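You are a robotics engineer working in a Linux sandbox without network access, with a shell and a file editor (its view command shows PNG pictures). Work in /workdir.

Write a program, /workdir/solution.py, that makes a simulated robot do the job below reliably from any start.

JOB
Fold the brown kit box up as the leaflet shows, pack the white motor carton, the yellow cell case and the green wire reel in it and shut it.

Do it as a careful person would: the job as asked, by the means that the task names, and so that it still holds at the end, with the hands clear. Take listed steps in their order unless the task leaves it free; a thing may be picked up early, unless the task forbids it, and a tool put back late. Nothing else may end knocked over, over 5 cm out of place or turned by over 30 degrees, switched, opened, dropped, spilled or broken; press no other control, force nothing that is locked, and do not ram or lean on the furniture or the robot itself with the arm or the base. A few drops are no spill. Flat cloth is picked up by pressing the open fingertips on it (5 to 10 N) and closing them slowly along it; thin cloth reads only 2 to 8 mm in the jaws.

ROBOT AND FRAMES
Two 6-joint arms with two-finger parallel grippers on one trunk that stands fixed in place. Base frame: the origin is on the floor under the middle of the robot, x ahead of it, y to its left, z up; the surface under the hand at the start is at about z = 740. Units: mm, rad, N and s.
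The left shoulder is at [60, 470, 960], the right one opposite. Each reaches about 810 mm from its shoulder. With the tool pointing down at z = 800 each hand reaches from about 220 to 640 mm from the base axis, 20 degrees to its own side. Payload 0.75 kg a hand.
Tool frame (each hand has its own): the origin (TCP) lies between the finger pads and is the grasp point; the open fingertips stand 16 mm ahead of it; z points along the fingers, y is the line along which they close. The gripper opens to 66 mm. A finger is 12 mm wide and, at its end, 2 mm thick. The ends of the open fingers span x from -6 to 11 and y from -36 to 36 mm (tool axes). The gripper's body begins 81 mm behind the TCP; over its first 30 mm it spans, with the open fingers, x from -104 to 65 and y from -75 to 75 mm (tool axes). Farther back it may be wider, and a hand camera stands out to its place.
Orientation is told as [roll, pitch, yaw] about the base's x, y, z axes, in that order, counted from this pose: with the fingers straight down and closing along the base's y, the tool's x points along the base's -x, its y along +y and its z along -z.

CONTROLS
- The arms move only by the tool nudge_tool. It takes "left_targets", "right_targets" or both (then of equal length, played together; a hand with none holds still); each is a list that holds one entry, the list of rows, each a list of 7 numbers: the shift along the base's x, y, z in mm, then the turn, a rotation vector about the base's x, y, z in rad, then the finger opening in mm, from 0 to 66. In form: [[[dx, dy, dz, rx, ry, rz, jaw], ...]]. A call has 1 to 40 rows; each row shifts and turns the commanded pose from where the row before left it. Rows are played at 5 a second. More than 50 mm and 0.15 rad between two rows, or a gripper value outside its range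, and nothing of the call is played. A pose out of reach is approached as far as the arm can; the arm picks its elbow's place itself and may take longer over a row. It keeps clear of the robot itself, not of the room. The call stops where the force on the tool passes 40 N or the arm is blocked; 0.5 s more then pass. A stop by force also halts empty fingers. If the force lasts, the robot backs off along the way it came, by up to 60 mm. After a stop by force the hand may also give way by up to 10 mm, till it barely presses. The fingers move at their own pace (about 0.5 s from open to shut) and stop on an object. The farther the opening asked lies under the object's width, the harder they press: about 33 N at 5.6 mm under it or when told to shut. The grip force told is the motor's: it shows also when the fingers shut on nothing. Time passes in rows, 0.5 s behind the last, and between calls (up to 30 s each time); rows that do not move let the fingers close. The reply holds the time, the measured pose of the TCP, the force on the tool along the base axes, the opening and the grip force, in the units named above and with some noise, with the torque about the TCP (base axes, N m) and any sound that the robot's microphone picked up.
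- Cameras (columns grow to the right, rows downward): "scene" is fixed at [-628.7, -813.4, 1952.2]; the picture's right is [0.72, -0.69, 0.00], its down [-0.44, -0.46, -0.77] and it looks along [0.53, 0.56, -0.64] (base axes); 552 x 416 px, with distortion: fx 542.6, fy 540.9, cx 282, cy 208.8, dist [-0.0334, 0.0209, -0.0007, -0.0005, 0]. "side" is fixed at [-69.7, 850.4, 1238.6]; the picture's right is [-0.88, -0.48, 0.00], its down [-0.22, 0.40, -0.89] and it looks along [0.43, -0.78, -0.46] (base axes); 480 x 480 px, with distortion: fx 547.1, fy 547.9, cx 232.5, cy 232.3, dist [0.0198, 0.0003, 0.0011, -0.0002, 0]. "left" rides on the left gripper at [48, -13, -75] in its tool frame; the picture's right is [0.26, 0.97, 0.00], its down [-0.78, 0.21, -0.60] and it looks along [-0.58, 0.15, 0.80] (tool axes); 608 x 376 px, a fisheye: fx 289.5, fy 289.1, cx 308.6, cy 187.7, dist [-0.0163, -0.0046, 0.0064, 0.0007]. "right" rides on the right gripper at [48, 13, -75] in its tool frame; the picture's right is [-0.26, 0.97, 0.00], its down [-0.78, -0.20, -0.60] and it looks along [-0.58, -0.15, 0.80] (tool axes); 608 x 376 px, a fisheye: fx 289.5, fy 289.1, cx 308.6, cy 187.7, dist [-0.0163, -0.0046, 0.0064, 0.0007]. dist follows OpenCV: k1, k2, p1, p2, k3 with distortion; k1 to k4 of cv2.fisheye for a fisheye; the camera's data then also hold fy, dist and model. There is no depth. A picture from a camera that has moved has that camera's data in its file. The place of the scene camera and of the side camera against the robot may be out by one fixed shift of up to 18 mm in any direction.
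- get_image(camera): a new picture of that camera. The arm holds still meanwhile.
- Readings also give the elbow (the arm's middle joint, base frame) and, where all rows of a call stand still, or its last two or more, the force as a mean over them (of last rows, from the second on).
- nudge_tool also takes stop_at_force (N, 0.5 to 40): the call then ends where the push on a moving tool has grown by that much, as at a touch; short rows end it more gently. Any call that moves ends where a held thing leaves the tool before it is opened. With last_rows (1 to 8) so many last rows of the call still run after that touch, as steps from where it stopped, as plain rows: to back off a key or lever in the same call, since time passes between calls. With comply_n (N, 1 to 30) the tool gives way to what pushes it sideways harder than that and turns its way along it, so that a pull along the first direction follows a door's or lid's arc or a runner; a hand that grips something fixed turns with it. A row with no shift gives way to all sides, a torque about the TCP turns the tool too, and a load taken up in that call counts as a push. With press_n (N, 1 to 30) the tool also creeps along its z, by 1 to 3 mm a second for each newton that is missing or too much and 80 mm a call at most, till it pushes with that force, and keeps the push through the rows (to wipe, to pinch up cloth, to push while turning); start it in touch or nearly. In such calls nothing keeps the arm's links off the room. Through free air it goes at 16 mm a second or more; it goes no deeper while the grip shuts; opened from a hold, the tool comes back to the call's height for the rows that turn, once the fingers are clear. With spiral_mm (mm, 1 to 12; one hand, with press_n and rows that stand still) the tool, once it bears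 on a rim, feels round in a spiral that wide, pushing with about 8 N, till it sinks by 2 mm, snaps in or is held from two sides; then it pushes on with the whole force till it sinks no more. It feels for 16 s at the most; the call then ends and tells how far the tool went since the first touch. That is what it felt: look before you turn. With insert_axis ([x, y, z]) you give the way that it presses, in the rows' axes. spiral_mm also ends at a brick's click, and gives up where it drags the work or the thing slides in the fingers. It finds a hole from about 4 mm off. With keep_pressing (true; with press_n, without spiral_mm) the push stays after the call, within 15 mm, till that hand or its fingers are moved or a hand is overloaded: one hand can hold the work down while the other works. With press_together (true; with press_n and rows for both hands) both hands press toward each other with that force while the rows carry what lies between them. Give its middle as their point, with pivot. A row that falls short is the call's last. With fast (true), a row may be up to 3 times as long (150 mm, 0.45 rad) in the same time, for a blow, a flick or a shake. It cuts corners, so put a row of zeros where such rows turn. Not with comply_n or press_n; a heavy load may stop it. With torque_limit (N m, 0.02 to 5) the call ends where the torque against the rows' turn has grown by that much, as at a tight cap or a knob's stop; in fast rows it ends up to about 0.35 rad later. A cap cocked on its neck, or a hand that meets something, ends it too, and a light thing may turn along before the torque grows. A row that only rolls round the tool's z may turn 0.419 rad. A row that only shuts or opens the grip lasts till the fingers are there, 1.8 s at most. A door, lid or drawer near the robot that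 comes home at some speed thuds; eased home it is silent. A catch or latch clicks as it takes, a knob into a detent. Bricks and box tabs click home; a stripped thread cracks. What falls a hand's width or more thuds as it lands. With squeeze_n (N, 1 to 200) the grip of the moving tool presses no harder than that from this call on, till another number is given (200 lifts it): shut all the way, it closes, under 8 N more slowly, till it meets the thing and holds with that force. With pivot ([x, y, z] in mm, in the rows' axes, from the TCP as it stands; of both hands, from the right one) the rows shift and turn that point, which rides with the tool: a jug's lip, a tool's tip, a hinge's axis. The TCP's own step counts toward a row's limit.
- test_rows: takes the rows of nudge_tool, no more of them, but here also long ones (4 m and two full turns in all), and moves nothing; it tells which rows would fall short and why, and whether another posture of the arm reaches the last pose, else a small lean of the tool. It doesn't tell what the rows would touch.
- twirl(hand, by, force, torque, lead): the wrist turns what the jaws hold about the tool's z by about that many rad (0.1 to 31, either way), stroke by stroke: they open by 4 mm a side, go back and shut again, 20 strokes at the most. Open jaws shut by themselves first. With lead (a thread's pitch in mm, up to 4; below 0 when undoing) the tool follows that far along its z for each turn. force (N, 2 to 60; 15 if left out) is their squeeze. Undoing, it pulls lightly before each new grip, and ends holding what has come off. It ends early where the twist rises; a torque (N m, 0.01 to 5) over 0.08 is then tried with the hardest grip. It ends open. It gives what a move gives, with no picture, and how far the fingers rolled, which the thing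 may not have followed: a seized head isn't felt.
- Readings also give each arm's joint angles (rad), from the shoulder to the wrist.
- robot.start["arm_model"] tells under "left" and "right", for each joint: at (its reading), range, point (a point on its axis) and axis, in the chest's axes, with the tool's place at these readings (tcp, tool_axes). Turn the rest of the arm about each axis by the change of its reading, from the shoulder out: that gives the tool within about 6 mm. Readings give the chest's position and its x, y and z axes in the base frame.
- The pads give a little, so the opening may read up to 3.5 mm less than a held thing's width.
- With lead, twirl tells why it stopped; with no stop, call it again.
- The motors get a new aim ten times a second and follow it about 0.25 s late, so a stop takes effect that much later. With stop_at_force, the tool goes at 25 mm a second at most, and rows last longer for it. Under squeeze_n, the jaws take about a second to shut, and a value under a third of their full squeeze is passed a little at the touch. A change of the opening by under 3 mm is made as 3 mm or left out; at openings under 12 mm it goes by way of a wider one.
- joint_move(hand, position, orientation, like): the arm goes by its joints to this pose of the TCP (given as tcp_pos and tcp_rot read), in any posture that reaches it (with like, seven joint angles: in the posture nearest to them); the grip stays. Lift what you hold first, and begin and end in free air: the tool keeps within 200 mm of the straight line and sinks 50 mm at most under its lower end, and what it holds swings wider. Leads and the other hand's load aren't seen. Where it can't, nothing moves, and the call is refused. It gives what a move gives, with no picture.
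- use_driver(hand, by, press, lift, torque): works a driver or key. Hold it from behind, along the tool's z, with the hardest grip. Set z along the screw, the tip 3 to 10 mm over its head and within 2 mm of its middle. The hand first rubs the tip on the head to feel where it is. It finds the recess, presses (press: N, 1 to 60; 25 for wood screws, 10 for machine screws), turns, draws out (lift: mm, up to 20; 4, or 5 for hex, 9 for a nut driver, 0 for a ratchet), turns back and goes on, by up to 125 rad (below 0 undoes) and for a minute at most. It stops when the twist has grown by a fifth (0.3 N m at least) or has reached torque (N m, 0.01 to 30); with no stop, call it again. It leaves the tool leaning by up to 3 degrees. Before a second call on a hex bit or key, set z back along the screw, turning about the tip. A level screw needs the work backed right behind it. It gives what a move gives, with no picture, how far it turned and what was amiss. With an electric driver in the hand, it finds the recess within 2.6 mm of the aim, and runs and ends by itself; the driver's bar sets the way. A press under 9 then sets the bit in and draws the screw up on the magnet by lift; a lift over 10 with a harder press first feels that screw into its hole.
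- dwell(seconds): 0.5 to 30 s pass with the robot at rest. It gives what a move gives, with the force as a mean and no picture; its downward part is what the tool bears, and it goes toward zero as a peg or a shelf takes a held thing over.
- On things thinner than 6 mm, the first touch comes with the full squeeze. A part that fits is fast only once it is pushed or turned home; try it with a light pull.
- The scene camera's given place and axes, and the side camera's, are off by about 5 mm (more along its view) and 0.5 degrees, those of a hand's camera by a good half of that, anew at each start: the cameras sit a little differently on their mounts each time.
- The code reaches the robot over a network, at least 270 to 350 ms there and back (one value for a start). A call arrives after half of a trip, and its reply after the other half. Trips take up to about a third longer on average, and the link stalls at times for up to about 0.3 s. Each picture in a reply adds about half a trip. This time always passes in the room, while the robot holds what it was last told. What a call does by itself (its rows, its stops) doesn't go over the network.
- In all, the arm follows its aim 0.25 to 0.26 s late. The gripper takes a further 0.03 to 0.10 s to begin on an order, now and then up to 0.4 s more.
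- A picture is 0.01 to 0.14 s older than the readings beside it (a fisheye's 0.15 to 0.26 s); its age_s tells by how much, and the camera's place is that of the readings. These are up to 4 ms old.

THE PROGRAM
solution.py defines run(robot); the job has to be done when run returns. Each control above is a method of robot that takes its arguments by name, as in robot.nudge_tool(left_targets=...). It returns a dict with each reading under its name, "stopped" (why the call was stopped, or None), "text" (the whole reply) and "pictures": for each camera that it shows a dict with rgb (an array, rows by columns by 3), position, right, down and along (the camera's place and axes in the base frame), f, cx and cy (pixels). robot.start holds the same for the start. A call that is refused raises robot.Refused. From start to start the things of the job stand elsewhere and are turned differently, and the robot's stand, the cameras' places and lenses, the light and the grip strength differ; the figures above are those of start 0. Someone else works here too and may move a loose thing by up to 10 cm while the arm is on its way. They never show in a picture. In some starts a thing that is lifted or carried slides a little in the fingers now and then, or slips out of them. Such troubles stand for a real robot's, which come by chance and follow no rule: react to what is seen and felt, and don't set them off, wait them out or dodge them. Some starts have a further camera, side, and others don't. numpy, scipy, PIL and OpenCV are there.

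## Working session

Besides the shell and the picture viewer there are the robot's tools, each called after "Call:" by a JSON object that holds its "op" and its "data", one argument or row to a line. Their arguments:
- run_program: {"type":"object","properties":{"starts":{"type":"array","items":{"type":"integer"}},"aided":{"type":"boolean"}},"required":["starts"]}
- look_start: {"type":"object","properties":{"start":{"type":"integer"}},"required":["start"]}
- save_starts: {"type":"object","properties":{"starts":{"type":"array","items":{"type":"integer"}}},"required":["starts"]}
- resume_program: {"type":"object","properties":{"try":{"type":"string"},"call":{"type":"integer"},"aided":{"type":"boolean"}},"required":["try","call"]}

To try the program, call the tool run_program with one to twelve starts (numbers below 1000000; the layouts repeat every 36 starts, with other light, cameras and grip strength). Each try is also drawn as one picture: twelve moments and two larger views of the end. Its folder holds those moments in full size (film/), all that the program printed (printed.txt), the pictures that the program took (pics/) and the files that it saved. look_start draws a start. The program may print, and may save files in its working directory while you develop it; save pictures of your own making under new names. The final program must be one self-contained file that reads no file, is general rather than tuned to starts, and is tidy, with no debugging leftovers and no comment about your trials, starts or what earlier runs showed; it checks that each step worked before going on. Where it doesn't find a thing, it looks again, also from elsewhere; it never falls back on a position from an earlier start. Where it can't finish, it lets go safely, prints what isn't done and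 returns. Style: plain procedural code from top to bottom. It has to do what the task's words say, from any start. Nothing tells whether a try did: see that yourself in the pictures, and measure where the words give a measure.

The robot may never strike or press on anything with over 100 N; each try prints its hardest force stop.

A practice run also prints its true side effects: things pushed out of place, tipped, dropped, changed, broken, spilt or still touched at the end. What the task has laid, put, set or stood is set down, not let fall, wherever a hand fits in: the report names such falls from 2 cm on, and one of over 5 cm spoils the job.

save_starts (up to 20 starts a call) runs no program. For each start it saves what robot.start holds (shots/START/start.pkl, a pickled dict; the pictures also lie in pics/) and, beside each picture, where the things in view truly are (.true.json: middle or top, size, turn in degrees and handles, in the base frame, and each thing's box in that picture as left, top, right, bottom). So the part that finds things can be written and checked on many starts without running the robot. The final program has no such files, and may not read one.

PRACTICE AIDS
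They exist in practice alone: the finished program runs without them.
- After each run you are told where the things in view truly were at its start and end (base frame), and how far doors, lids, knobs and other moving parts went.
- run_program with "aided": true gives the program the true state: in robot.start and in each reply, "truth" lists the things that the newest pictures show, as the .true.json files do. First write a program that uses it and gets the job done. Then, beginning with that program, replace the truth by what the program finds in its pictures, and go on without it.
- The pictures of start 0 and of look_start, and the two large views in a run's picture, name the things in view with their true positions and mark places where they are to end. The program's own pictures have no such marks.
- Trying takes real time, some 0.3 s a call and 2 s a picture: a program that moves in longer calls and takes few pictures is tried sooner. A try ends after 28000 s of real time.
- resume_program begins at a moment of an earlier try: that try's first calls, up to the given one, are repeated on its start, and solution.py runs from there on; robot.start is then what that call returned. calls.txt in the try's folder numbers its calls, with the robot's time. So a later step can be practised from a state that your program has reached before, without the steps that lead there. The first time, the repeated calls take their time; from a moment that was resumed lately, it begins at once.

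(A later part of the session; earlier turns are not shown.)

```bash
cd /workdir; cat src/p6_fold.py src/p7_pack.py
```

```text
# ---------------------------------------------------------------- folding

WORK = {'x': 408.0, 'y': 60.0, 'yaw': 180.0}        # where the tray is folded and the lid is raised
LID_WORK = {'x': 400.0, 'y': 150.0, 'yaw': 180.0}   # where the lid's flaps are folded
TRAY = {'x': 450.0, 'y': 15.0, 'yaw': 90.0}         # where the tray is packed and shut, its lid toward the robot

# For each flap: the hand that bends it and its lean, a point of its crease, its outward heading, its length, and
# the place and the lean of the other hand, which holds the blank down.
FLAPS = {'side+': ('right', (-90, 4), (86.5, 56), 0, 49, (-60, -20), (90, 36, -50)),
         'side-': ('left', (90, 8), (-86.5, -66), 180, 49, (54, 10), (-90, 34, -45)),
         'inner': ('left', (180, 3), (0, -147.4), -90, 45.6, (0, 25), (-90, 35, -90)),
         'wing+': ('right', (-90, 4), (82, 276), 0, 40.5, (-66, 202), (90, 36, -60)),
         'wing-': ('right', (-90, 6), (-82, 276), 180, 40.5, (66, 202), (90, 35, 60)),
         'flap': ('right', (180, 3), (-28, 313.5), 90, 40.2, (0, 172), (90, 38, 0))}


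def pose(tip, axes, jaw, push=(0, 0, 0), at=TIP):
    """A pose of a path, given in the box frame."""
    return world(tip), turned(axes), jaw, turned(np.array(push, float)), at


def lies_at(goal, mm, degrees):
    return max(abs(BOX['x'] - goal['x']), abs(BOX['y'] - goal['y'])) < mm and abs(wrapped(BOX['yaw'] - goal['yaw'])) < degrees


def drag_blank():
    """Slides the blank to the work place under the shut fingertips of both hands."""
    def finger(hand, spot, z, force=0, drag=(0, 0, 0)):
        leant = eased(hand, world([*spot, z]), turned(lean(100 * SIDE[hand], 10, 90 * SIDE[hand])))
        return (*leant, 0, force * (0.55 * np.array(drag) - [0, 0, 1]))

    def awkward(hand, spot):
        """Prefers the middle of the bottom or of the lid, over the table and within easy reach."""
        tip = world([*spot, 0])
        far = np.hypot(*(tip - shoulder(hand))[:2])
        return abs(spot[0]) + abs(spot[1] - 87 + 122 * SIDE[hand]) + 5 * max(0, 330 - tip[0]) + 3 * max(0, far - 590)

    spots = {hand: min(((x, y) for x in range(-60, 61, 15) for y in ys), key=lambda spot: awkward(hand, spot))
             for hand, ys in (('left', (-35, -65, -115) if BOX['side+'] < 40 else (-25,)), ('right', (150, 180, 210)))}
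    for hand in SIDE:
        travel({hand: finger(hand, spots[hand], 25)})
    follow({hand: [finger(hand, spots[hand], *key) for key in ((14,), (7,), (3, 3), (3, 6), (3, 6))] for hand in SIDE},
           squeeze_n=200)
    paths = {hand: [] for hand in SIDE}
    for place in poses_between(dict(BOX), WORK):
        before = {hand: world([*spots[hand], 3]) for hand in SIDE}
        BOX.update(place)
        for hand in SIDE:
            paths[hand].append(finger(hand, spots[hand], 3, 6, unit(world([*spots[hand], 3]) - before[hand])))
    follow({hand: paths[hand] + paths[hand][-1:] * 2 + [finger(hand, spots[hand], z) for z in (3, 12, 40, 70)]
            for hand in SIDE})


def pin(hand, spot, leaning, force):
    """Holds the blank down with shut fingertips."""
    travel({hand: pose([*spot, 25], lean(*leaning), 0)})
    follow({hand: [pose([*spot, z], lean(*leaning), 0, (0, 0, -push))
                   for z, push in ((14, 0), (7, 0), (3, 0), (3, 4), (3, 8), (3, force), (3, force))]}, squeeze_n=200)


def start_flap(name):
    """Breaks the crease of a flat flap: one pad pushes on its edge, then the hand pinches it and rolls inward."""
    hand, leaning, crease, outward, length, _, _ = FLAPS[name]
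    frame, apart, most = turn('z', outward), length + 16, 36 if name == 'inner' else 24

    def at(roll, clear=0, rise=0, inward=0, down=0, jaw=16):
        """The inner fingertip 16 mm inside the crease and the outer one at the edge, the lower one on its ground."""
        rolled = frame @ turn('y', -roll)
        half, axes = rolled @ [apart / 2, 0, 0], rolled @ frame.T @ lean(*leaning)
        z = max(3, -apart * heading(roll)[1]) + 5 * heading(leaning[1])[1] + rise
        return pose(np.r_[crease, z] + frame @ [clear - 16, 0, 0] + half, axes, min(length + jaw, 66),
                    frame @ [-inward, 0, -down], TIP + axes.T @ half * np.clip(-roll / 2 - 1.3, -1, 1))

    travel({hand: at(-6, 0, 105)})
    glance(hand)
    travel({hand: at(-6, 9, 25)})
    follow({hand: [at(-6, 9, rise, 0, down) for rise, down in ((14, 0), (8, 0), (3, 0), (0, 3), (0, 6), (0, 8))]
            + [at(-6, clear, 0, 3, 8) for clear in (7, 5, 3, 1, 0)] + [at(-6, 0, 0, inward, 8) for inward in (5, 7, 9, 11, 11)]},
           squeeze_n=200)
    follow({hand: [at(roll, 0, 0, 10, down) for roll, down in ((-4.5, 8), (-3, 9), (-1.5, 11))]
            + [at(-0.5, 0, 0, 10, 14, jaw) for jaw in (16, 1, 1, 1, 1)]
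            + [at(roll, 0, 0, 10, 14, 1) for roll in np.r_[1:most:1.5, most, most]]}, squeeze_n=14)
    if LINK['reply'][real(hand) + '_gripper_force'] < 4:
        raise Trouble(f'the {name} panel slipped from the fingers')
    BOX[name] = 13
    follow({hand: [at(most * (1 + 2 * share) / 3, 0, 0, 10 * share, 14 * share, 1) for share in (0.8, 0.5, 0.2, 0)]
            + [at(most / 3, clear, rise, 0, 0, 22) for clear, rise in ((0, 1), (0, 1), (3, 3), (8, 8), (10, 22))]})


def overbend(angle):
    """How far a crease has to be bent to come to rest at this angle."""
    return angle / 0.6 + 12


def bend_flap(name, peak, attempt):
    """One pad bends a flap over to the peak angle, while the other hand holds the blank."""
    hand, leaning, crease, outward, length, _, _ = FLAPS[name]
    frame, origin = turn('z', outward), np.r_[crease, 1.5]
    rolled = frame @ turn('y', 6)
    axes = rolled @ frame.T @ lean(*leaning)

    def at(angle, clear=0, share=1, rise=0):
        """The outer pad on the flap at this angle, or clear outside it, with a share of the force that it takes."""
        (c, s), arm, apart = heading(angle), length - 8, np.interp(angle, [40, 95], [60, 18])
        if angle < 90:
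            x, z = length * c + 1.5 * s, max(length * s - 1.5 * c - 8, -1)
            push = [-share * np.interp(angle, [30, 70], [9, 3.5]), 0, 0]
        else:
            x, z = arm * c + 1.5 * s, arm * s - 1.5 * c
            force = share * ((1.25 * angle + 22) / arm + (length > 45) * np.interp(angle, [125, 145], [0, 8]))
            push = [-force * s, 0, force * c]
        half = rolled @ [apart / 2, 0, 0]
        return pose(origin + frame @ [x + clear, 0, z + 5 * heading(leaning[1])[1] + rise] - half, axes, apart,
                    frame @ push, TIP + axes.T @ half)

    pin(OTHER[hand], *FLAPS[name][5:], 17)
    if BOX[name] < 20 + 20 * (attempt % 2):
        start_flap(name)
    first, angles = BOX[name], np.r_[12:36:3, 36:130:6, 130:peak:2, peak, peak]
    travel({hand: at(first, 10, 0, 25)}, TABLE + (30 if first == 13 else 105))
    approach = ((10, 0, 14), (10, 0, 6), (9, 0, 1), (6, 0, 0), (3, 0, 0), (0, 0.1, 0), (0, 0.3, 0))
    follow({hand: [at(first, *key) for key in approach]
            + [at(angle, 0, min(1, 0.3 + (angle - first) / 16)) for angle in angles[(angles > first) & (angles <= peak)]]},
           squeeze_n=200)
    LINK['robot'].dwell(seconds=2)
    BOX[name] = 0.6 * (peak - 12)
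    BOX.update({ear: -38 for ear in PANELS if PANELS[ear][0] == name})
    back = 95 if peak > 130 else 0.6 * peak
    follow({hand: [at(angle, 0, (angle - back) / (peak - back)) for angle in np.linspace(peak, back, 9)[1:]]
            + [at(back, clear, 0, rise) for clear, rise in ((6, 0), (10, 2), (11, 12), (11, 30), (11, 55))]})
    lift(OTHER[hand], 70)


def fold_ear(name, peak):
    """Pinches an ear of an upright side wall from above and turns it in."""
    sx, sy = 1 if name[-1] == '+' else -1, -1 if name.startswith('front') else 1
    hand, radius = ('left', 42) if sy < 0 else ('right', 39)
    pin(OTHER[hand], (0, 225 if sy < 0 else -165), (100 * sy, 10, 90 * sy), 8)

    def at(angle, jaw, z=30):
        tip = np.array([86.5 * sx, 88 * sy, 0]) + turn('z', angle * sx * sy) @ [0, sy * radius, z]
        return (*eased(hand, world(tip), turned(lean((90 + max(angle, -10)) * sx * sy, 0))), jaw)

    found, first = np.clip(BOX[name], -30, 90), np.clip(BOX[name], -10, 90)
    travel({hand: at(found, 56, 70)})
    follow({hand: [at(found, 56, z) for z in (55, 42, 30, 30)] + [at(first, jaw) for jaw in (50, 30, 0, 0, 0)]}, squeeze_n=200)
    if not 1 < gap(hand) < 8:
        raise Trouble(f'the {name} panel is not between the fingers')
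    follow({hand: [at(angle, 0) for angle in np.r_[np.linspace(first, peak, 24)[1:], peak]]})
    LINK['robot'].dwell(seconds=2)
    BOX[name] = 88
    follow({hand: [at(angle, 0) for angle in np.linspace(peak, 88, 9)[1:]] + [at(88, 24, z) for z in (30, 30, 45, 65, 90)]})
    lift(OTHER[hand])


def roll_front(attempt):
    """Raises the front wall, rolls its inner wall over the ears, pinches both and presses the tabs home."""
    def at(inside, z, tilt, apart, inward=0, down=0, jaw=None):
        """The left hand's inner fingertip so far inside the front crease, the hand leaning out by tilt."""
        rolled = turn('x', tilt)
        half, axes = rolled @ [0, apart / 2, 0], rolled @ lean(180, 3)
        return pose([-45, inside - 91.5, z] - half, axes, apart if jaw is None else jaw, (0, inward, -down),
                    TIP + axes.T @ half)

    def ridge(y, z, force=0):
        """The right hand's lower fingertip on the fold over the far tab."""
        axes = lean(225, 37, -90)
        return pose([66, y, z] + 2 * np.sign(axes[2, 1]) * axes[:, 1], axes, 0, (0, 0, -force))

    pin('right', *FLAPS['inner'][5:], 17)
    LINK['heard'] = ''
    if BOX['front'] + BOX['inner'] < 22:
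        start_flap('inner')
    travel({'left': at(-120, 12, 31, 0)})
    rise = between([(-105, 2.5, 31, 0, 1), (-98, 6, 33, 0, 3), (-90, 22, 35, 0, 3), (-79, 40, 35, 0, 2),
                    (-60, 55, 35, 0, 2), (-38, 63, 35, 0, 1), (-30, 67, 35, 30, 1), (-22, 70, 35, 62, 1)], 3)
    roll = between([(-22, 70, 35, 62, 1, 0), (0, 70, 35, 62, 1, 0), (16, 68, 35, 62, 1, 1), (31, 62, 35, 55, 2, 2),
                    (35, 54, 30, 44, 2, 4), (34, 44, 22, 39.5, 0, 7), (31, 35, 17, 35, 0, 7), (25, 27, 10, 28, 0, 5),
                    (20, 22, 4, 22, 0, 3)], 3)
    BOX.update(front=52, top=39, inner=78)
    follow({'left': [at(*key) for key in [(-118, 6, 31, 0), (-114, 3, 31, 0), (-109, 2.5, 31, 0), *rise, *roll]]},
           squeeze_n=200)
    follow({'left': [at(inside, 20, 0, apart, 0, 3, 0) for inside, apart in ((18, 19), (15, 16), (12, 13), *[(8.4, 10)] * 4)]})
    lift('right', 75)
    if not 5 < gap('left') < 13:
        raise Trouble('the inner wall did not close')
    travel({'right': ridge(-87, 75)}, 815)
    for y in (-87, -90.5, -84):
        follow({'right': [ridge(y, *key) for key in ((68,), (62,), (58,), (56, 4), (55, 8), (54, 12), (53, 16))],
                'left': [at(8.4, 19, 0, 10, 0, 3, 0)]}, squeeze_n=8)
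        for force in (20, 24, 27, 30):
            if 'click' not in LINK['heard'] and local(tip_pose('right', joints('right'))[0])[2] > 48:
                follow({'right': [ridge(y, 52, force - less) for less in (2, 0, 0)],
                        'left': [at(8.4, 17, 0, 10, 0, 10, 0)]})
        follow({'left': [at(8.4, 17, 0, 10, 0, 0, jaw) for jaw in (0, 12, 12, 15, 15)]})
        if 'click' in LINK['heard']:
            follow({'right': [ridge(y, 51, force) for force in (25, 27, 27, 27)]})
        follow({'right': [ridge(y, *key) for key in ((53, 12), (55, 4), (60,), (68,))]})
        if 'click' in LINK['heard']:
            BOX.update(front=90, top=92, inner=87)
            break
    follow({'left': [at(8.4, z, 0, 10, jaw=jaw) for z, jaw in ((20, 30), (20, 50), (40, 50), (65, 50), (85, 50))]},
           squeeze_n=200)
    lift('right')


def on_lid(back, lid, along, outside=0):
    """A point so far along the lid and outside it, with the back wall and the lid at these angles."""
    c, s = heading(back + lid)
    return np.r_[0, [91.5, 1.5] + 49.1 * heading(back) + along * np.array([c, s]) + outside * np.array([s, -c])]


def tipped(point, angle):
    return turn('x', angle) @ np.add(point, [0, 93, 0]) - [0, 93, 0]


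def on_front_wall(tilt, z=22, jaw=0, angle=0):
    return pose(tipped([50, -88, z], angle), turn('x', angle) @ lean(180, tilt), jaw)


def take_front_wall(tilt):
    travel({'left': on_front_wall(tilt, 75, 40)})
    follow({'left': [on_front_wall(tilt, z, jaw) for z, jaw in ((58, 40), (40, 40), (28, 40), (22, 40), (22, 20),
                                                                 (22, 0), (22, 0), (22, 0))]}, squeeze_n=200)
    if not 5 < gap('left') < 14:
        raise Trouble('the front wall is not between the fingers')


def leave_front_wall(tilt):
    follow({'left': [on_front_wall(tilt, z, 34) for z in (22, 22, 22, 40, 60, 85)]})


def raise_lid(attempt):
    """Tips the tray by its front wall so that a finger gets under the lid, and creases back wall and lid upward."""
    def under(angle, back, lid, clear=0):
        tilt = np.interp(angle + back + lid, [30, 80], [45, 35])
        slope = max(angle + back + lid, 114 - tilt)
        edge = tipped(on_lid(back, lid, 173, 1.5), angle)
        return pose(edge + np.r_[-10, (clear + 2) * heading(slope - 90) - 18 * heading(slope)], lean(-105, tilt, 90), 0)

    take_front_wall(4)
    follow({'left': [on_front_wall(4, angle=angle) for angle in np.linspace(0, 22, 8)]})
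    travel({'right': under(22, -6, -3, 35)}, 900)
    keys = between([(22, -6, -3, 35), (22, -6, -3, 0), (22, 6, 4, 0), (18, 22, 10, 0), (10, 42, 12, 0), (3, 66, 12, 0),
                    (0, 90, 14, 0), (0, 90, 30, 0), (0, 90, 47, 0)], 4)
    follow({'right': [under(*key) for key in keys], 'left': [on_front_wall(4, angle=key[0]) for key in keys]})
    BOX.update(back=38, lid=18)
    follow({'right': [under(0, *key) for key in between([(90, 47, 0), (72, 34, 0), (52, 20, 0), (44, 18, 45)], 4)]})
    lift('right')
    leave_front_wall(4)


def slide_tray(goal):
    take_front_wall(20)
    path = []
    for place in poses_between(dict(BOX), goal, 14):
        BOX.update(place)
        path.append(on_front_wall(20))
    follow({'left': path + path[-1:]})
    leave_front_wall(20)


# ---------------------------------------------------------------- the items

def spot_item(views, name):
    place, score = max((find_item(view, name) for view in views), key=lambda found: found[1])
    if score > 1.5:
        ITEM[name] = place
    return score > 1.5


def search_item(name):
    """Looks over the table for an item from one place after another."""
    for x, y, toward, tilt in ((380, 380, 0, 0), (520, 380, 0, 18), (420, 400, 50, 10), (420, 200, 0, 5), (560, 250, -30, 25)):
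        if spot_item(both_pictures({hand: (x, y * SIDE[hand]) for hand in SIDE}, toward, tilt, 360), name):
            return
    raise Trouble(f'the {name} was not found')


def grasp_plan(name, hand, place, goal, headings):
    """The hand's axes at an item and at its goal, with the least lean and twist that the arm takes at both."""
    plans = []
    for tilt in (0, 8, 16, 24, 32):
        for toward in range(-180, 180, 15) if name == 'wire reel' else (place[2], place[2] + 180):
            for roll in (0, 180):
                for final in headings:
                    ends = (np.r_[place[:2], TABLE + 9], lean(toward, tilt, roll)), (goal, lean(final, tilt, roll))
                    if all(comfortable(hand, tip + [0, 0, rise], axes) for tip, axes in ends for rise in (0, 80)):
                        twists = [inverse(hand, tip - axes @ TIP, axes)[5] for tip, axes in ends]
                        plans.append((tilt + 5 * np.abs(twists).sum(), len(plans), ends[0][1], ends[1][1]))
    if not plans:
        raise Trouble(f'the {name} is out of reach')
    return min(plans)[2:]


def carry(name, goal, headings):
    """Looks at an item from close by, takes it across its width and sets it down with the fingertips at the goal."""
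    width = ITEMS[name][1]
    hand = 'left' if ITEM[name][1] > 0 else 'right'
    for _ in range(5):
        here, (grip, final) = np.r_[ITEM[name][:2], TABLE + 9], grasp_plan(name, hand, ITEM[name], goal, headings)
        travel({hand: (*eased(hand, here + [0, 0, 70] - 30 * grip[:, 2], grip), 66), OTHER[hand]: post(OTHER[hand])})
        place, score = find_item(take_picture(hand), name, here[:2], 140)
        if score < 1.3:
            search_item(name)
            continue
        ITEM[name] = place
        if np.linalg.norm(place[:2] - here[:2]) < 15:
            break
    else:
        raise Trouble(f'the {name} was not seen from close by')
    here, (grip, final) = np.r_[ITEM[name][:2], TABLE + 9], grasp_plan(name, hand, ITEM[name], goal, headings)
    travel({hand: (here + [0, 0, 50], grip, 66)}, TABLE + 59)
    follow({hand: [(here + [0, 0, z], grip, 66) for z in (35, 20, 8, 0, 0)] + [(here, grip, 0)] * 6}, squeeze_n=25)

    def check_hold():
        if not width - 8 < gap(hand) < width + 4:
            ARM[hand]['load'] = None
            raise Trouble(f'the {name} is not in the fingers')

    check_hold()
    ARM[hand]['load'] = here, grip
    follow({hand: [(here + [0, 0, z], grip, 0) for z in (3, 8, 14, 14)]})
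    check_hold()
    travel({hand: (goal + [0, 0, 62], final, 0)}, TABLE + 74)
    check_hold()
    follow({hand: [(goal + [0, 0, z], final, 0) for z in (45, 25, 10, 3, 0)] + [(goal, final, 0, (0, 0, -3))] * 2})
    ARM[hand]['load'] = None
    follow({hand: [(goal + [0, 0, z], final, min(66, width + 9)) for z in (0, 0, 0, 12, 35, 60, 90)]}, squeeze_n=200)
    ITEM[name] = np.r_[goal[:2], np.degrees(np.arctan2(final[1, 1], final[0, 1])) + 90]


def in_the_way(place):
    """Whether an item here would meet the blank on its way to the work place, or a hand that folds it there."""
    def near(box, margin, front_margin):
        x, y, _ = local(np.r_[place[:2], TABLE], box)
        return np.hypot(max(abs(x) - 136, 0), max(y - 354, -196 - front_margin - y, 0)) < 43 + margin

    return near(WORK, 30, 25) or any(near(box, 8, 0) for box in poses_between(BOX, WORK, 20) + [BOX])


def free_spot(name, views):
    """The nearest place out of the way where the pictures show bare table."""
    def bare(spot):
        disc = table_points(spot[0] + np.arange(-56, 57, 8), spot[1] + np.arange(-56, 57, 8))
        disc = disc[np.linalg.norm(disc[..., :2] - spot, axis=-1) < 60]
        own = np.linalg.norm(disc[:, :2] - ITEM[name][:2], axis=1) < 70
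        return (own | (np.max([sample(view['brown'], project(view, disc)) for view in views], 0) > 0.5)).all()

    side = np.sign(ITEM[name][1])
    spots = [np.array([x, side * y], float) for x in range(300, 601, 15) for y in range(340, 561, 15)]
    for spot in sorted(spots, key=lambda spot: np.linalg.norm(spot - ITEM[name][:2])):
        apart = min(np.linalg.norm(spot - ITEM[other][:2]) for other in ITEMS if other != name)
        if apart > 105 and not any(in_the_way(spot + [0, dy]) for dy in (-12, 12)) and bare(spot):
            return spot
    raise Trouble(f'there is no free place for the {name}')


def clear_the_way(views):
    for name in ITEMS:
        if not spot_item(views, name):
            search_item(name)
    for name in ITEMS:
        work(f'moving the {name} aside', lambda: not in_the_way(ITEM[name]),
             lambda attempt: carry(name, np.r_[free_spot(name, views), TABLE + 9], (-30, 0, 30)))


def unpacked():
    """The items that do not lie flat on the box's bottom, clear of its walls."""
    travel({'left': watching('left', world([0, 35, 0]), 0, -9, 340)})
    view, loose = take_picture('left'), []
    for name, (length, width, _) in ITEMS.items():
        place, score = find_item(view, name, world([0, 0, 0])[:2], 110, TABLE + 3)
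        if score > 1.3:
            ITEM[name] = place
        c, s = np.abs(heading(place[2] - BOX['yaw']))
        size = np.array([width, width] if name == 'wire reel' else [length * c + width * s, length * s + width * c])
        if score <= 1.3 or (np.abs(local(np.r_[place[:2], TABLE])[:2]) + size / 2 > 80).any():
            loose.append(name)
    return loose


def pack():
    boxes = sorted(list(ITEMS)[1:], key=lambda name: -ITEM[name][1])
    slots = dict(zip(['wire reel'] + boxes, ((0, 44, 12), (32, -28, 12), (-31, -28, 12))))
    loose = list(ITEMS)
    for _ in range(8):
        try:
            carry(loose[0], world(slots[loose[0]]), (BOX['yaw'] - 90,))
        except Trouble as why:
            print(f'packing the {loose[0]}: {why}')
            let_go()
        look()
        loose = unpacked()
        if not loose:
            return travel({'left': post('left')})
    raise Trouble('not in the box: ' + ', '.join(loose))


# ---------------------------------------------------------------- shutting

def lower_lid():
    """Each hand forks a wing: one fingertip behind the lid carries it over while the other pad folds the wing in."""
    forks = np.array([[0.88, -0.12, 0.46, -20, 0, 38], [0.75, 0.05, 0.65, -28, 0, 32.5],
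                      [0.5, 0.25, 0.83, -37, 0, 22.3], [0.5, 0.25, 0.83, -34, 23.4, 13.5]])

    def fork(hand, back, lid, along, x, stage=3, squeeze=0, clear=0, behind=0):
        """The rear fingertip behind the lid; stage tells how far the fork has turned round the lid's edge."""
        s = SIDE[hand]
        wrist, across = np.array([np.interp(stage, range(4), c) for c in forks.T]).reshape(2, 3) * [s, 1, 1]
        z = -unit(wrist)
        y = -s * unit(across - z * (across @ z))
        return pose(on_lid(back, lid, along, 4 + clear) + [s * x, behind, 0] - across / 2,
                    np.column_stack([np.cross(y, z), y, z]), 43, (-s * squeeze, 0, 0))

    def both(keys):
        follow({hand: [fork(hand, *key) for key in keys] for hand in SIDE}, squeeze_n=200)

    def along(back, lid):
        return 100 - 27 * heading(back + lid - 120)[1]

    back, lid = BOX['back'] - 4, BOX['lid'] - 4
    for hand in SIDE:
        travel({hand: fork(hand, back, lid, 135, 120, 0, 0, 0, 12)}, 900)
    both(between([(back, lid, 135, 120, 0, 0, 0, 12), (back, lid, 135, 70, 0, 0, 0, 12), (46, 18, 130, 70, 0.4, 0, 0, 12),
                  (58, 23, 125, 70, 1, 0, 0, 10), (72, 28, 112, 70, 2, 0, 0, 3), (76, 30, 105, 72, 3, 0, 0, 0),
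                  (77, 31, 105, 61, 3, 2, 0, 0), (78, 32, 105, 50, 3, 4, 0, 0)], 4))
    both([(b, l, along(b, l), 50, 3, 4) for b, l in between([(78, 32), (83, 40), (87, 50), (90, 62), (91, 72)], 4)])
    BOX.update({'back': 90, 'lid': 71, 'wing+': 88, 'wing-': 88})
    both([(91, 72, along(91, 72), x, 3, 0, clear)
          for x, clear in ((52, 0), (57, 0), (63, 0), (68, 1), (70, 4), (75, 12), (85, 30), (95, 55))])


def tuck_flap():
    """With one fingertip on the lid, the other pad steers the flap in behind the front wall; then it presses shut."""
    def at(lid, outside=0, clear=0, force=0):
        _, y, z = on_lid(90, lid, 173)
        z += 4.8 + clear - (64.5 - outside) / np.tan(np.radians(lid))
        return pose([42, y + 31.5 - outside, z], lean(180, 42), 66, (0, 0, -force))

    lid = min(BOX['lid'], 73)
    travel({'left': at(lid, 22, 35)}, 900)
    follow({'left': [at(lid, *key) for key in between([(22, 35), (20, 3), (5, 3), (-3, 2)], 3)]
            + [at(angle, -3, 0, 2) for angle in (73, 73, 74, 75, 76, 77, 78, 79, 80, 80)]
            + [at(angle, outside, 0, 3) for angle, outside in ((82, 0), (84, 3), (86, 4), (88, 4), (90, 4))]
            + [at(90, 4, 0, force) for force in (5, 7, 7, 7)]})
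    BOX['lid'] = 89
    lift('left', 70)
```

```bash
cd /workdir; cat src/p8_run.py src/p5_look.py
```

```text
# ---------------------------------------------------------------- the job

def let_go():
    """Puts back what a hand carries, opens the fingers a little and lifts both hands clear."""
    for hand in SIDE:
        load, ARM[hand]['load'] = ARM[hand]['load'], None
        try:
            if load:
                travel({hand: (*load, 0)}, TABLE + 74)
            if aim(hand)[0][2] < TABLE + 220:
                lift(hand, 70, min(66, gap(hand) + 12))
        except Trouble as why:
            print(f'letting go with the {real(hand)} hand: {why}')


def work(what, done, step, changed=(), tries=3):
    """Does a step, with a fresh look after each go, until the pictures show that it has worked."""
    for attempt in range(tries):
        if done():
            return
        try:
            step(attempt)
        except Trouble as why:
            print(f'{what}: {why}')
            let_go()
        look(*changed)
    if not done():
        raise Trouble(f'{what} did not work')


def bring_to(place):
    work('sliding the box into place', lambda: lies_at(place, 14, 4),
         lambda _: slide_tray(place) if BOX['front'] > 80 else drag_blank(), tries=7)


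def fold(place, what, done, step, changed, tries=4):
    """Like work, with the box brought to the place before each go."""
    work(what, done, lambda attempt: bring_to(place) or step(attempt), changed, tries)


def fold_flap(place, name, angle, least):
    fold(place, f'folding the {name} panel', lambda: BOX[name] > least,
         lambda attempt: bend_flap(name, overbend(angle + 3 * (BOX[name] > 0.8 * least)), attempt),
         [name] + [ear for ear in PANELS if PANELS[ear][0] == name], 7)


def fold_tray():
    for name in ('side+', 'side-'):
        fold_flap(WORK, name, 89, 84)
    for name in ('front ear+', 'front ear-', 'back ear+', 'back ear-'):
        fold(WORK, f'folding the {name} panel', lambda: BOX[name] > 78, lambda attempt: fold_ear(name, 155 + 4 * attempt), [name])
    fold(WORK, 'rolling the front wall', lambda: BOX['front'] > 80 and BOX['top'] + BOX['inner'] > 165, roll_front, ['front'], 6)


def crease_lid():
    for name in ('wing+', 'wing-'):
        fold_flap(LID_WORK, name, 53, 44)
    fold_flap(LID_WORK, 'flap', 91, 84)
    fold(WORK, 'raising the lid', lambda: BOX['back'] > 28, raise_lid, ['back'])
    bring_to(TRAY)


def shut():
    work('lowering the lid', lambda: BOX['back'] > 80 and BOX['lid'] > 60, lambda attempt: lower_lid(), ['back'])
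    work('tucking the flap in', lambda: BOX['lid'] > 86, lambda attempt: tuck_flap(), ['back'])


def run(robot):
    LINK.update(robot=robot, reply=robot.start, heard='')
    take_over(1)
    try:
        clear_the_way(calibrate())
        fold_tray()
        crease_lid()
        pack()
        shut()
        print('The box is folded, packed and shut.')
    except Trouble as why:
        let_go()
        print(f'Not done: {why}.')

# ---------------------------------------------------------------- looking

def both_pictures(spots, toward, tilt, distance):
    travel({hand: watching(hand, spots[hand], toward * SIDE[hand], tilt, distance) for hand in SIDE})
    return [take_picture(hand) for hand in SIDE]


def survey():
    """Finds the flat blank on the table, roughly, looking again from elsewhere if need be."""
    views = []
    for x, y, tilt in ((370, 170, 0), (430, 120, 10), (360, 260, -6)):
        views += both_pictures({hand: (x, y * SIDE[hand]) for hand in SIDE}, 0, tilt, 390)
        for guess in blank_guesses(views):
            fits = [blank_in_view(view, guess) for view in views[-2:]]
            box, _, found, _ = max(fits, key=lambda fit: fit[2] / (fit[3] + 20))
            if any(fit[2] > 0.84 * fit[3] + 5 for fit in fits):
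                BOX.clear()
                BOX.update(dict.fromkeys(list(PANELS)[1:], 0.0), x=box['x'], y=box['y'], yaw=box['yaw'])
                return views
    raise Trouble('the flat box was not found')


def fingertip_pixels(view, calibration):
    """Where the outer corners of the open fingertips show, if the camera sits on its mount as the calibration says."""
    place, axes = nominal_mount(view['hand'])
    on_mount = {**view, 'eye': place + calibration[6:9], 'axes': rotation(calibration[9:]) @ axes}
    return project(on_mount, np.array([[7.3, 34.1, 16.1], [7.3, -34.1, 16.1]]))


def fingertips_seen(view):
    """The same corners in the part of the picture that has always been dark."""
    dark, usual = np.argwhere(ARM[view['hand']]['brightest'] < -0.9)[:, ::-1], fingertip_pixels(view, np.zeros(12))
    corners = []
    for corner, opposite in (usual, usual[::-1]):
        near = dark[np.linalg.norm(dark - corner, axis=1) < 45]
        out = near @ unit(unit(opposite - corner) - [0, 0.8])
        corners.append(near[out > out.max() - 1].mean(0))
    return np.array(corners)


def apparent_pose(view, calibration, place):
    """The pose in which a view, placed as it is, shows the blank, if this calibration and place are the true ones."""
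    eye, axes = camera_pose(view['hand'], view['q'], calibration)
    error = view['axes'] @ axes.T
    middle = view['eye'] + error @ (np.r_[place[:2], TABLE + 1.5] - eye) - [0, 0, TABLE + 1.5]
    return np.r_[middle, Rotation.from_matrix(error @ turn('z', place[2])).as_euler('XYZ', degrees=True)]


def solve_calibration(views):
    """Fits both arms' joint offsets, their cameras' mounts and the blank's place; tells how well each view agrees."""
    sightings = []
    for view in views:
        box, information, found, count = blank_in_view(view, BOX)
        if found > 0.82 * count + 5:
            spread = np.linalg.inv(information + np.eye(6) * 1e-4) * 2 + np.diag([0.5, 0.5, 0.5, 0.1, 0.1, 0.1]) ** 2
            pose = np.array([box[name] for name in ('x', 'y', 'z', 'roll', 'pitch', 'yaw')])
            sightings.append((view, pose, np.linalg.inv(np.linalg.cholesky(spread))))
    usual = np.tile([0.03] * 3 + [0.05] * 3 + [2.5] * 3 + [0.005] * 3, 2)
    fingers = {view['hand']: (view, fingertips_seen(view)) for view in views[:2]}

    def misfits(numbers):
        arms = dict(zip(SIDE, (numbers[:24] * usual).reshape(2, 12)))
        errors = [apparent_pose(view, arms[view['hand']], numbers[24:]) - pose for view, pose, _ in sightings]
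        tips = [(fingertip_pixels(view, arms[hand]) - seen).ravel() / 0.2 for hand, (view, seen) in fingers.items()]
        return np.concatenate([numbers[:24], *tips] + [weigh @ np.r_[error[:5], wrapped(error[5])]
                                                       for error, (_, _, weigh) in zip(errors, sightings)])

    result = least_squares(misfits, np.r_[np.zeros(24), BOX['x'], BOX['y'], BOX['yaw']], loss='soft_l1', f_scale=2)
    BOX.update(zip(('x', 'y', 'yaw'), result.x[24:]))
    for hand, calibration in zip(SIDE, (result.x[:24] * usual).reshape(2, 12)):
        ARM[hand]['calibration'] = calibration
    for view in views:
        view['eye'], view['axes'] = camera_pose(view['hand'], view['q'], ARM[view['hand']]['calibration'])
    return [(view['hand'], np.sqrt(np.mean(error ** 2)))
            for (view, _, _), error in zip(sightings, result.fun[32:].reshape(-1, 6))]


def calibrate():
    """Looks at the flat blank in many postures to learn where the fingertips truly are. Returns the views."""
    for _ in range(3):
        views = survey()
        if abs(wrapped(BOX['yaw'])) < 90:
            take_over(-LINK['mirror'])
            views = survey()
        ends = {'left': world([0, -20, 0]), 'right': world([0, 190, 0])}
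        for hand, s in SIDE.items():
            travel({OTHER[hand]: watching(OTHER[hand], (420, -400 * s), 0, 10, 330)})
            views.append(take_picture(OTHER[hand]))
            spot = np.clip(ends[hand][0], 370, 470), s * np.clip(s * ends[hand][1], 40, 220)
            for toward, tilt, roll, distance in ((0, -22, 0, 250), (-45, 0, 0, 300), (-90, 32, 0, 270), (-100, 0, 0, 220),
                                                 (-90, 25, -90, 250), (0, 15, 0, 210), (-90, 25, 90, 250),
                                                 (50, -15, 0, 260), (100, 0, 0, 230), (70, 25, 0, 260)):
                pose = watching(hand, spot, toward * s, tilt, distance, roll * s)
                if comfortable(hand, *pose[:2]) and pose[0][0] > 285:
                    travel({hand: pose})
                    views.append(take_picture(hand))
        solve_calibration(views)
        agreeing = [hand for hand, misfit in solve_calibration(views) if misfit < 2.5]
        if min(agreeing.count(hand) for hand in SIDE) >= 6:
            LINK['seen'] = dict(BOX)
            return views
    raise Trouble('the cameras could not be calibrated on the flat box')


def post(hand, toward=90):
    """Where a hand waits, out of the other's way and with the box in view."""
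    return watching(hand, (410, 10 + 140 * SIDE[hand]), -toward * SIDE[hand], 18, 400)


def poses_between(start, goal, step=6):
    """The box's places along a slide to the goal."""
    shift = {'x': goal['x'] - start['x'], 'y': goal['y'] - start['y'], 'yaw': wrapped(goal['yaw'] - start['yaw'])}
    count = int((np.hypot(shift['x'], shift['y']) + 2 * abs(shift['yaw'])) / step) + 1
    return [{key: start[key] + k * shift[key] for key in shift} for k in np.linspace(0, 1, count + 1)[1:]]


def match_score(views, box, name):
    """How well the edges of a panel and of those that hang on it show. Flat edges count less: shadows look like them."""
    family = [name]
    for other, panel in PANELS.items():
        family += [other] * (panel[0] in family)
    own = np.isin(MARK_PANEL, [list(PANELS).index(member) for member in family])
    searches = [edge_search(view, box, 1.5) for view in views]
    return sum((s['match'].max(1).clip(0, 1.4 - 0.4 * s['flat']) - 0.55) @ (own[s['keep']] * np.minimum(s['facing'] / 0.25, 1) ** 2)
               for s in searches)


def likely_folds(views, box, name):
    """The ways in which a crease may stand; the front wall's three creases go together, as do back wall and lid."""
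    if name == 'front':
        names = 'front', 'top', 'inner'
        keys = [(0, 0, 0), (0, 1, 15), (15, 15, 40), (44, 52, 58), (52, 38, 78)] + [(90, 86, 94)] * (box[name] > 80)
    elif name == 'back':
        names = 'back', 'lid'
        keys = [(0, 0), (18, 8), (37, 17), (48, 28), (60, 38), (75, 45), (88, 55), (90, 71), (90, 89)]
    else:
        return [{**box, name: angle} for angle in np.arange(-48.0 if 'ear' in name else 0.0, 97, 3)]
    return [fit_box(views, {**box, **dict(zip(names, key))}, dict.fromkeys(names, 4), (10, 6, 3))[0] for key in keys]


def locate(views):
    """The box where it should be, else on its way there, else anywhere near; and the share of its edges that show."""
    steps = sorted(np.mgrid[-100:101:50, -100:101:50, -22:23:22].reshape(3, -1).T, key=np.linalg.norm)
    around = [{key: BOX[key] + change for key, change in zip(('x', 'y', 'yaw'), step)} for step in steps]
    best = BOX, 0
    for place in around[:1] + poses_between(BOX, LINK['seen'], 30) + around[1:]:
        box, _, found, count = fit_box(views, {**BOX, **place}, {'x': 20, 'y': 20, 'yaw': 6}, (24, 12, 6, 3))
        best = max(best, (box, found / (count + 10)), key=lambda fit: fit[1])
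        if best[1] > 0.83:
            break
    return best


def look(*changed):
    """Sees the box from both sides and updates its place and its creases; the named creases may stand anyhow."""
    for headings in ((45, 90) if changed else (90,), (20, 60, 90)):
        views = []
        for toward in headings:
            travel({hand: post(hand, toward) for hand in SIDE})
            views += [take_picture(hand) for hand in SIDE]
        box = locate(views)[0]
        for name in changed:
            box = max(likely_folds(views, box, name), key=lambda guess: match_score(views, guess, name))
        spread = {'x': 10, 'y': 10, 'yaw': 3, **{name: 2 for name in list(PANELS)[1:] if abs(box[name]) > 20}}
        box, _, found, count = fit_box(views, box, spread, (6, 3))
        if found > 0.75 * count:
            LINK['seen'] = dict(box)
            BOX.update(box)
            return views
    raise Trouble('the box is not to be seen')


def glance(hand):
    """Corrects the box's place from where this hand stands."""
    box, _, found, count = fit_box([take_picture(hand)], BOX, {'x': 6, 'y': 6, 'yaw': 1}, (16, 8, 4, 3))
    if found < 0.7 * count:
        raise Trouble('the box is not where it was')
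    BOX.update(box)
```

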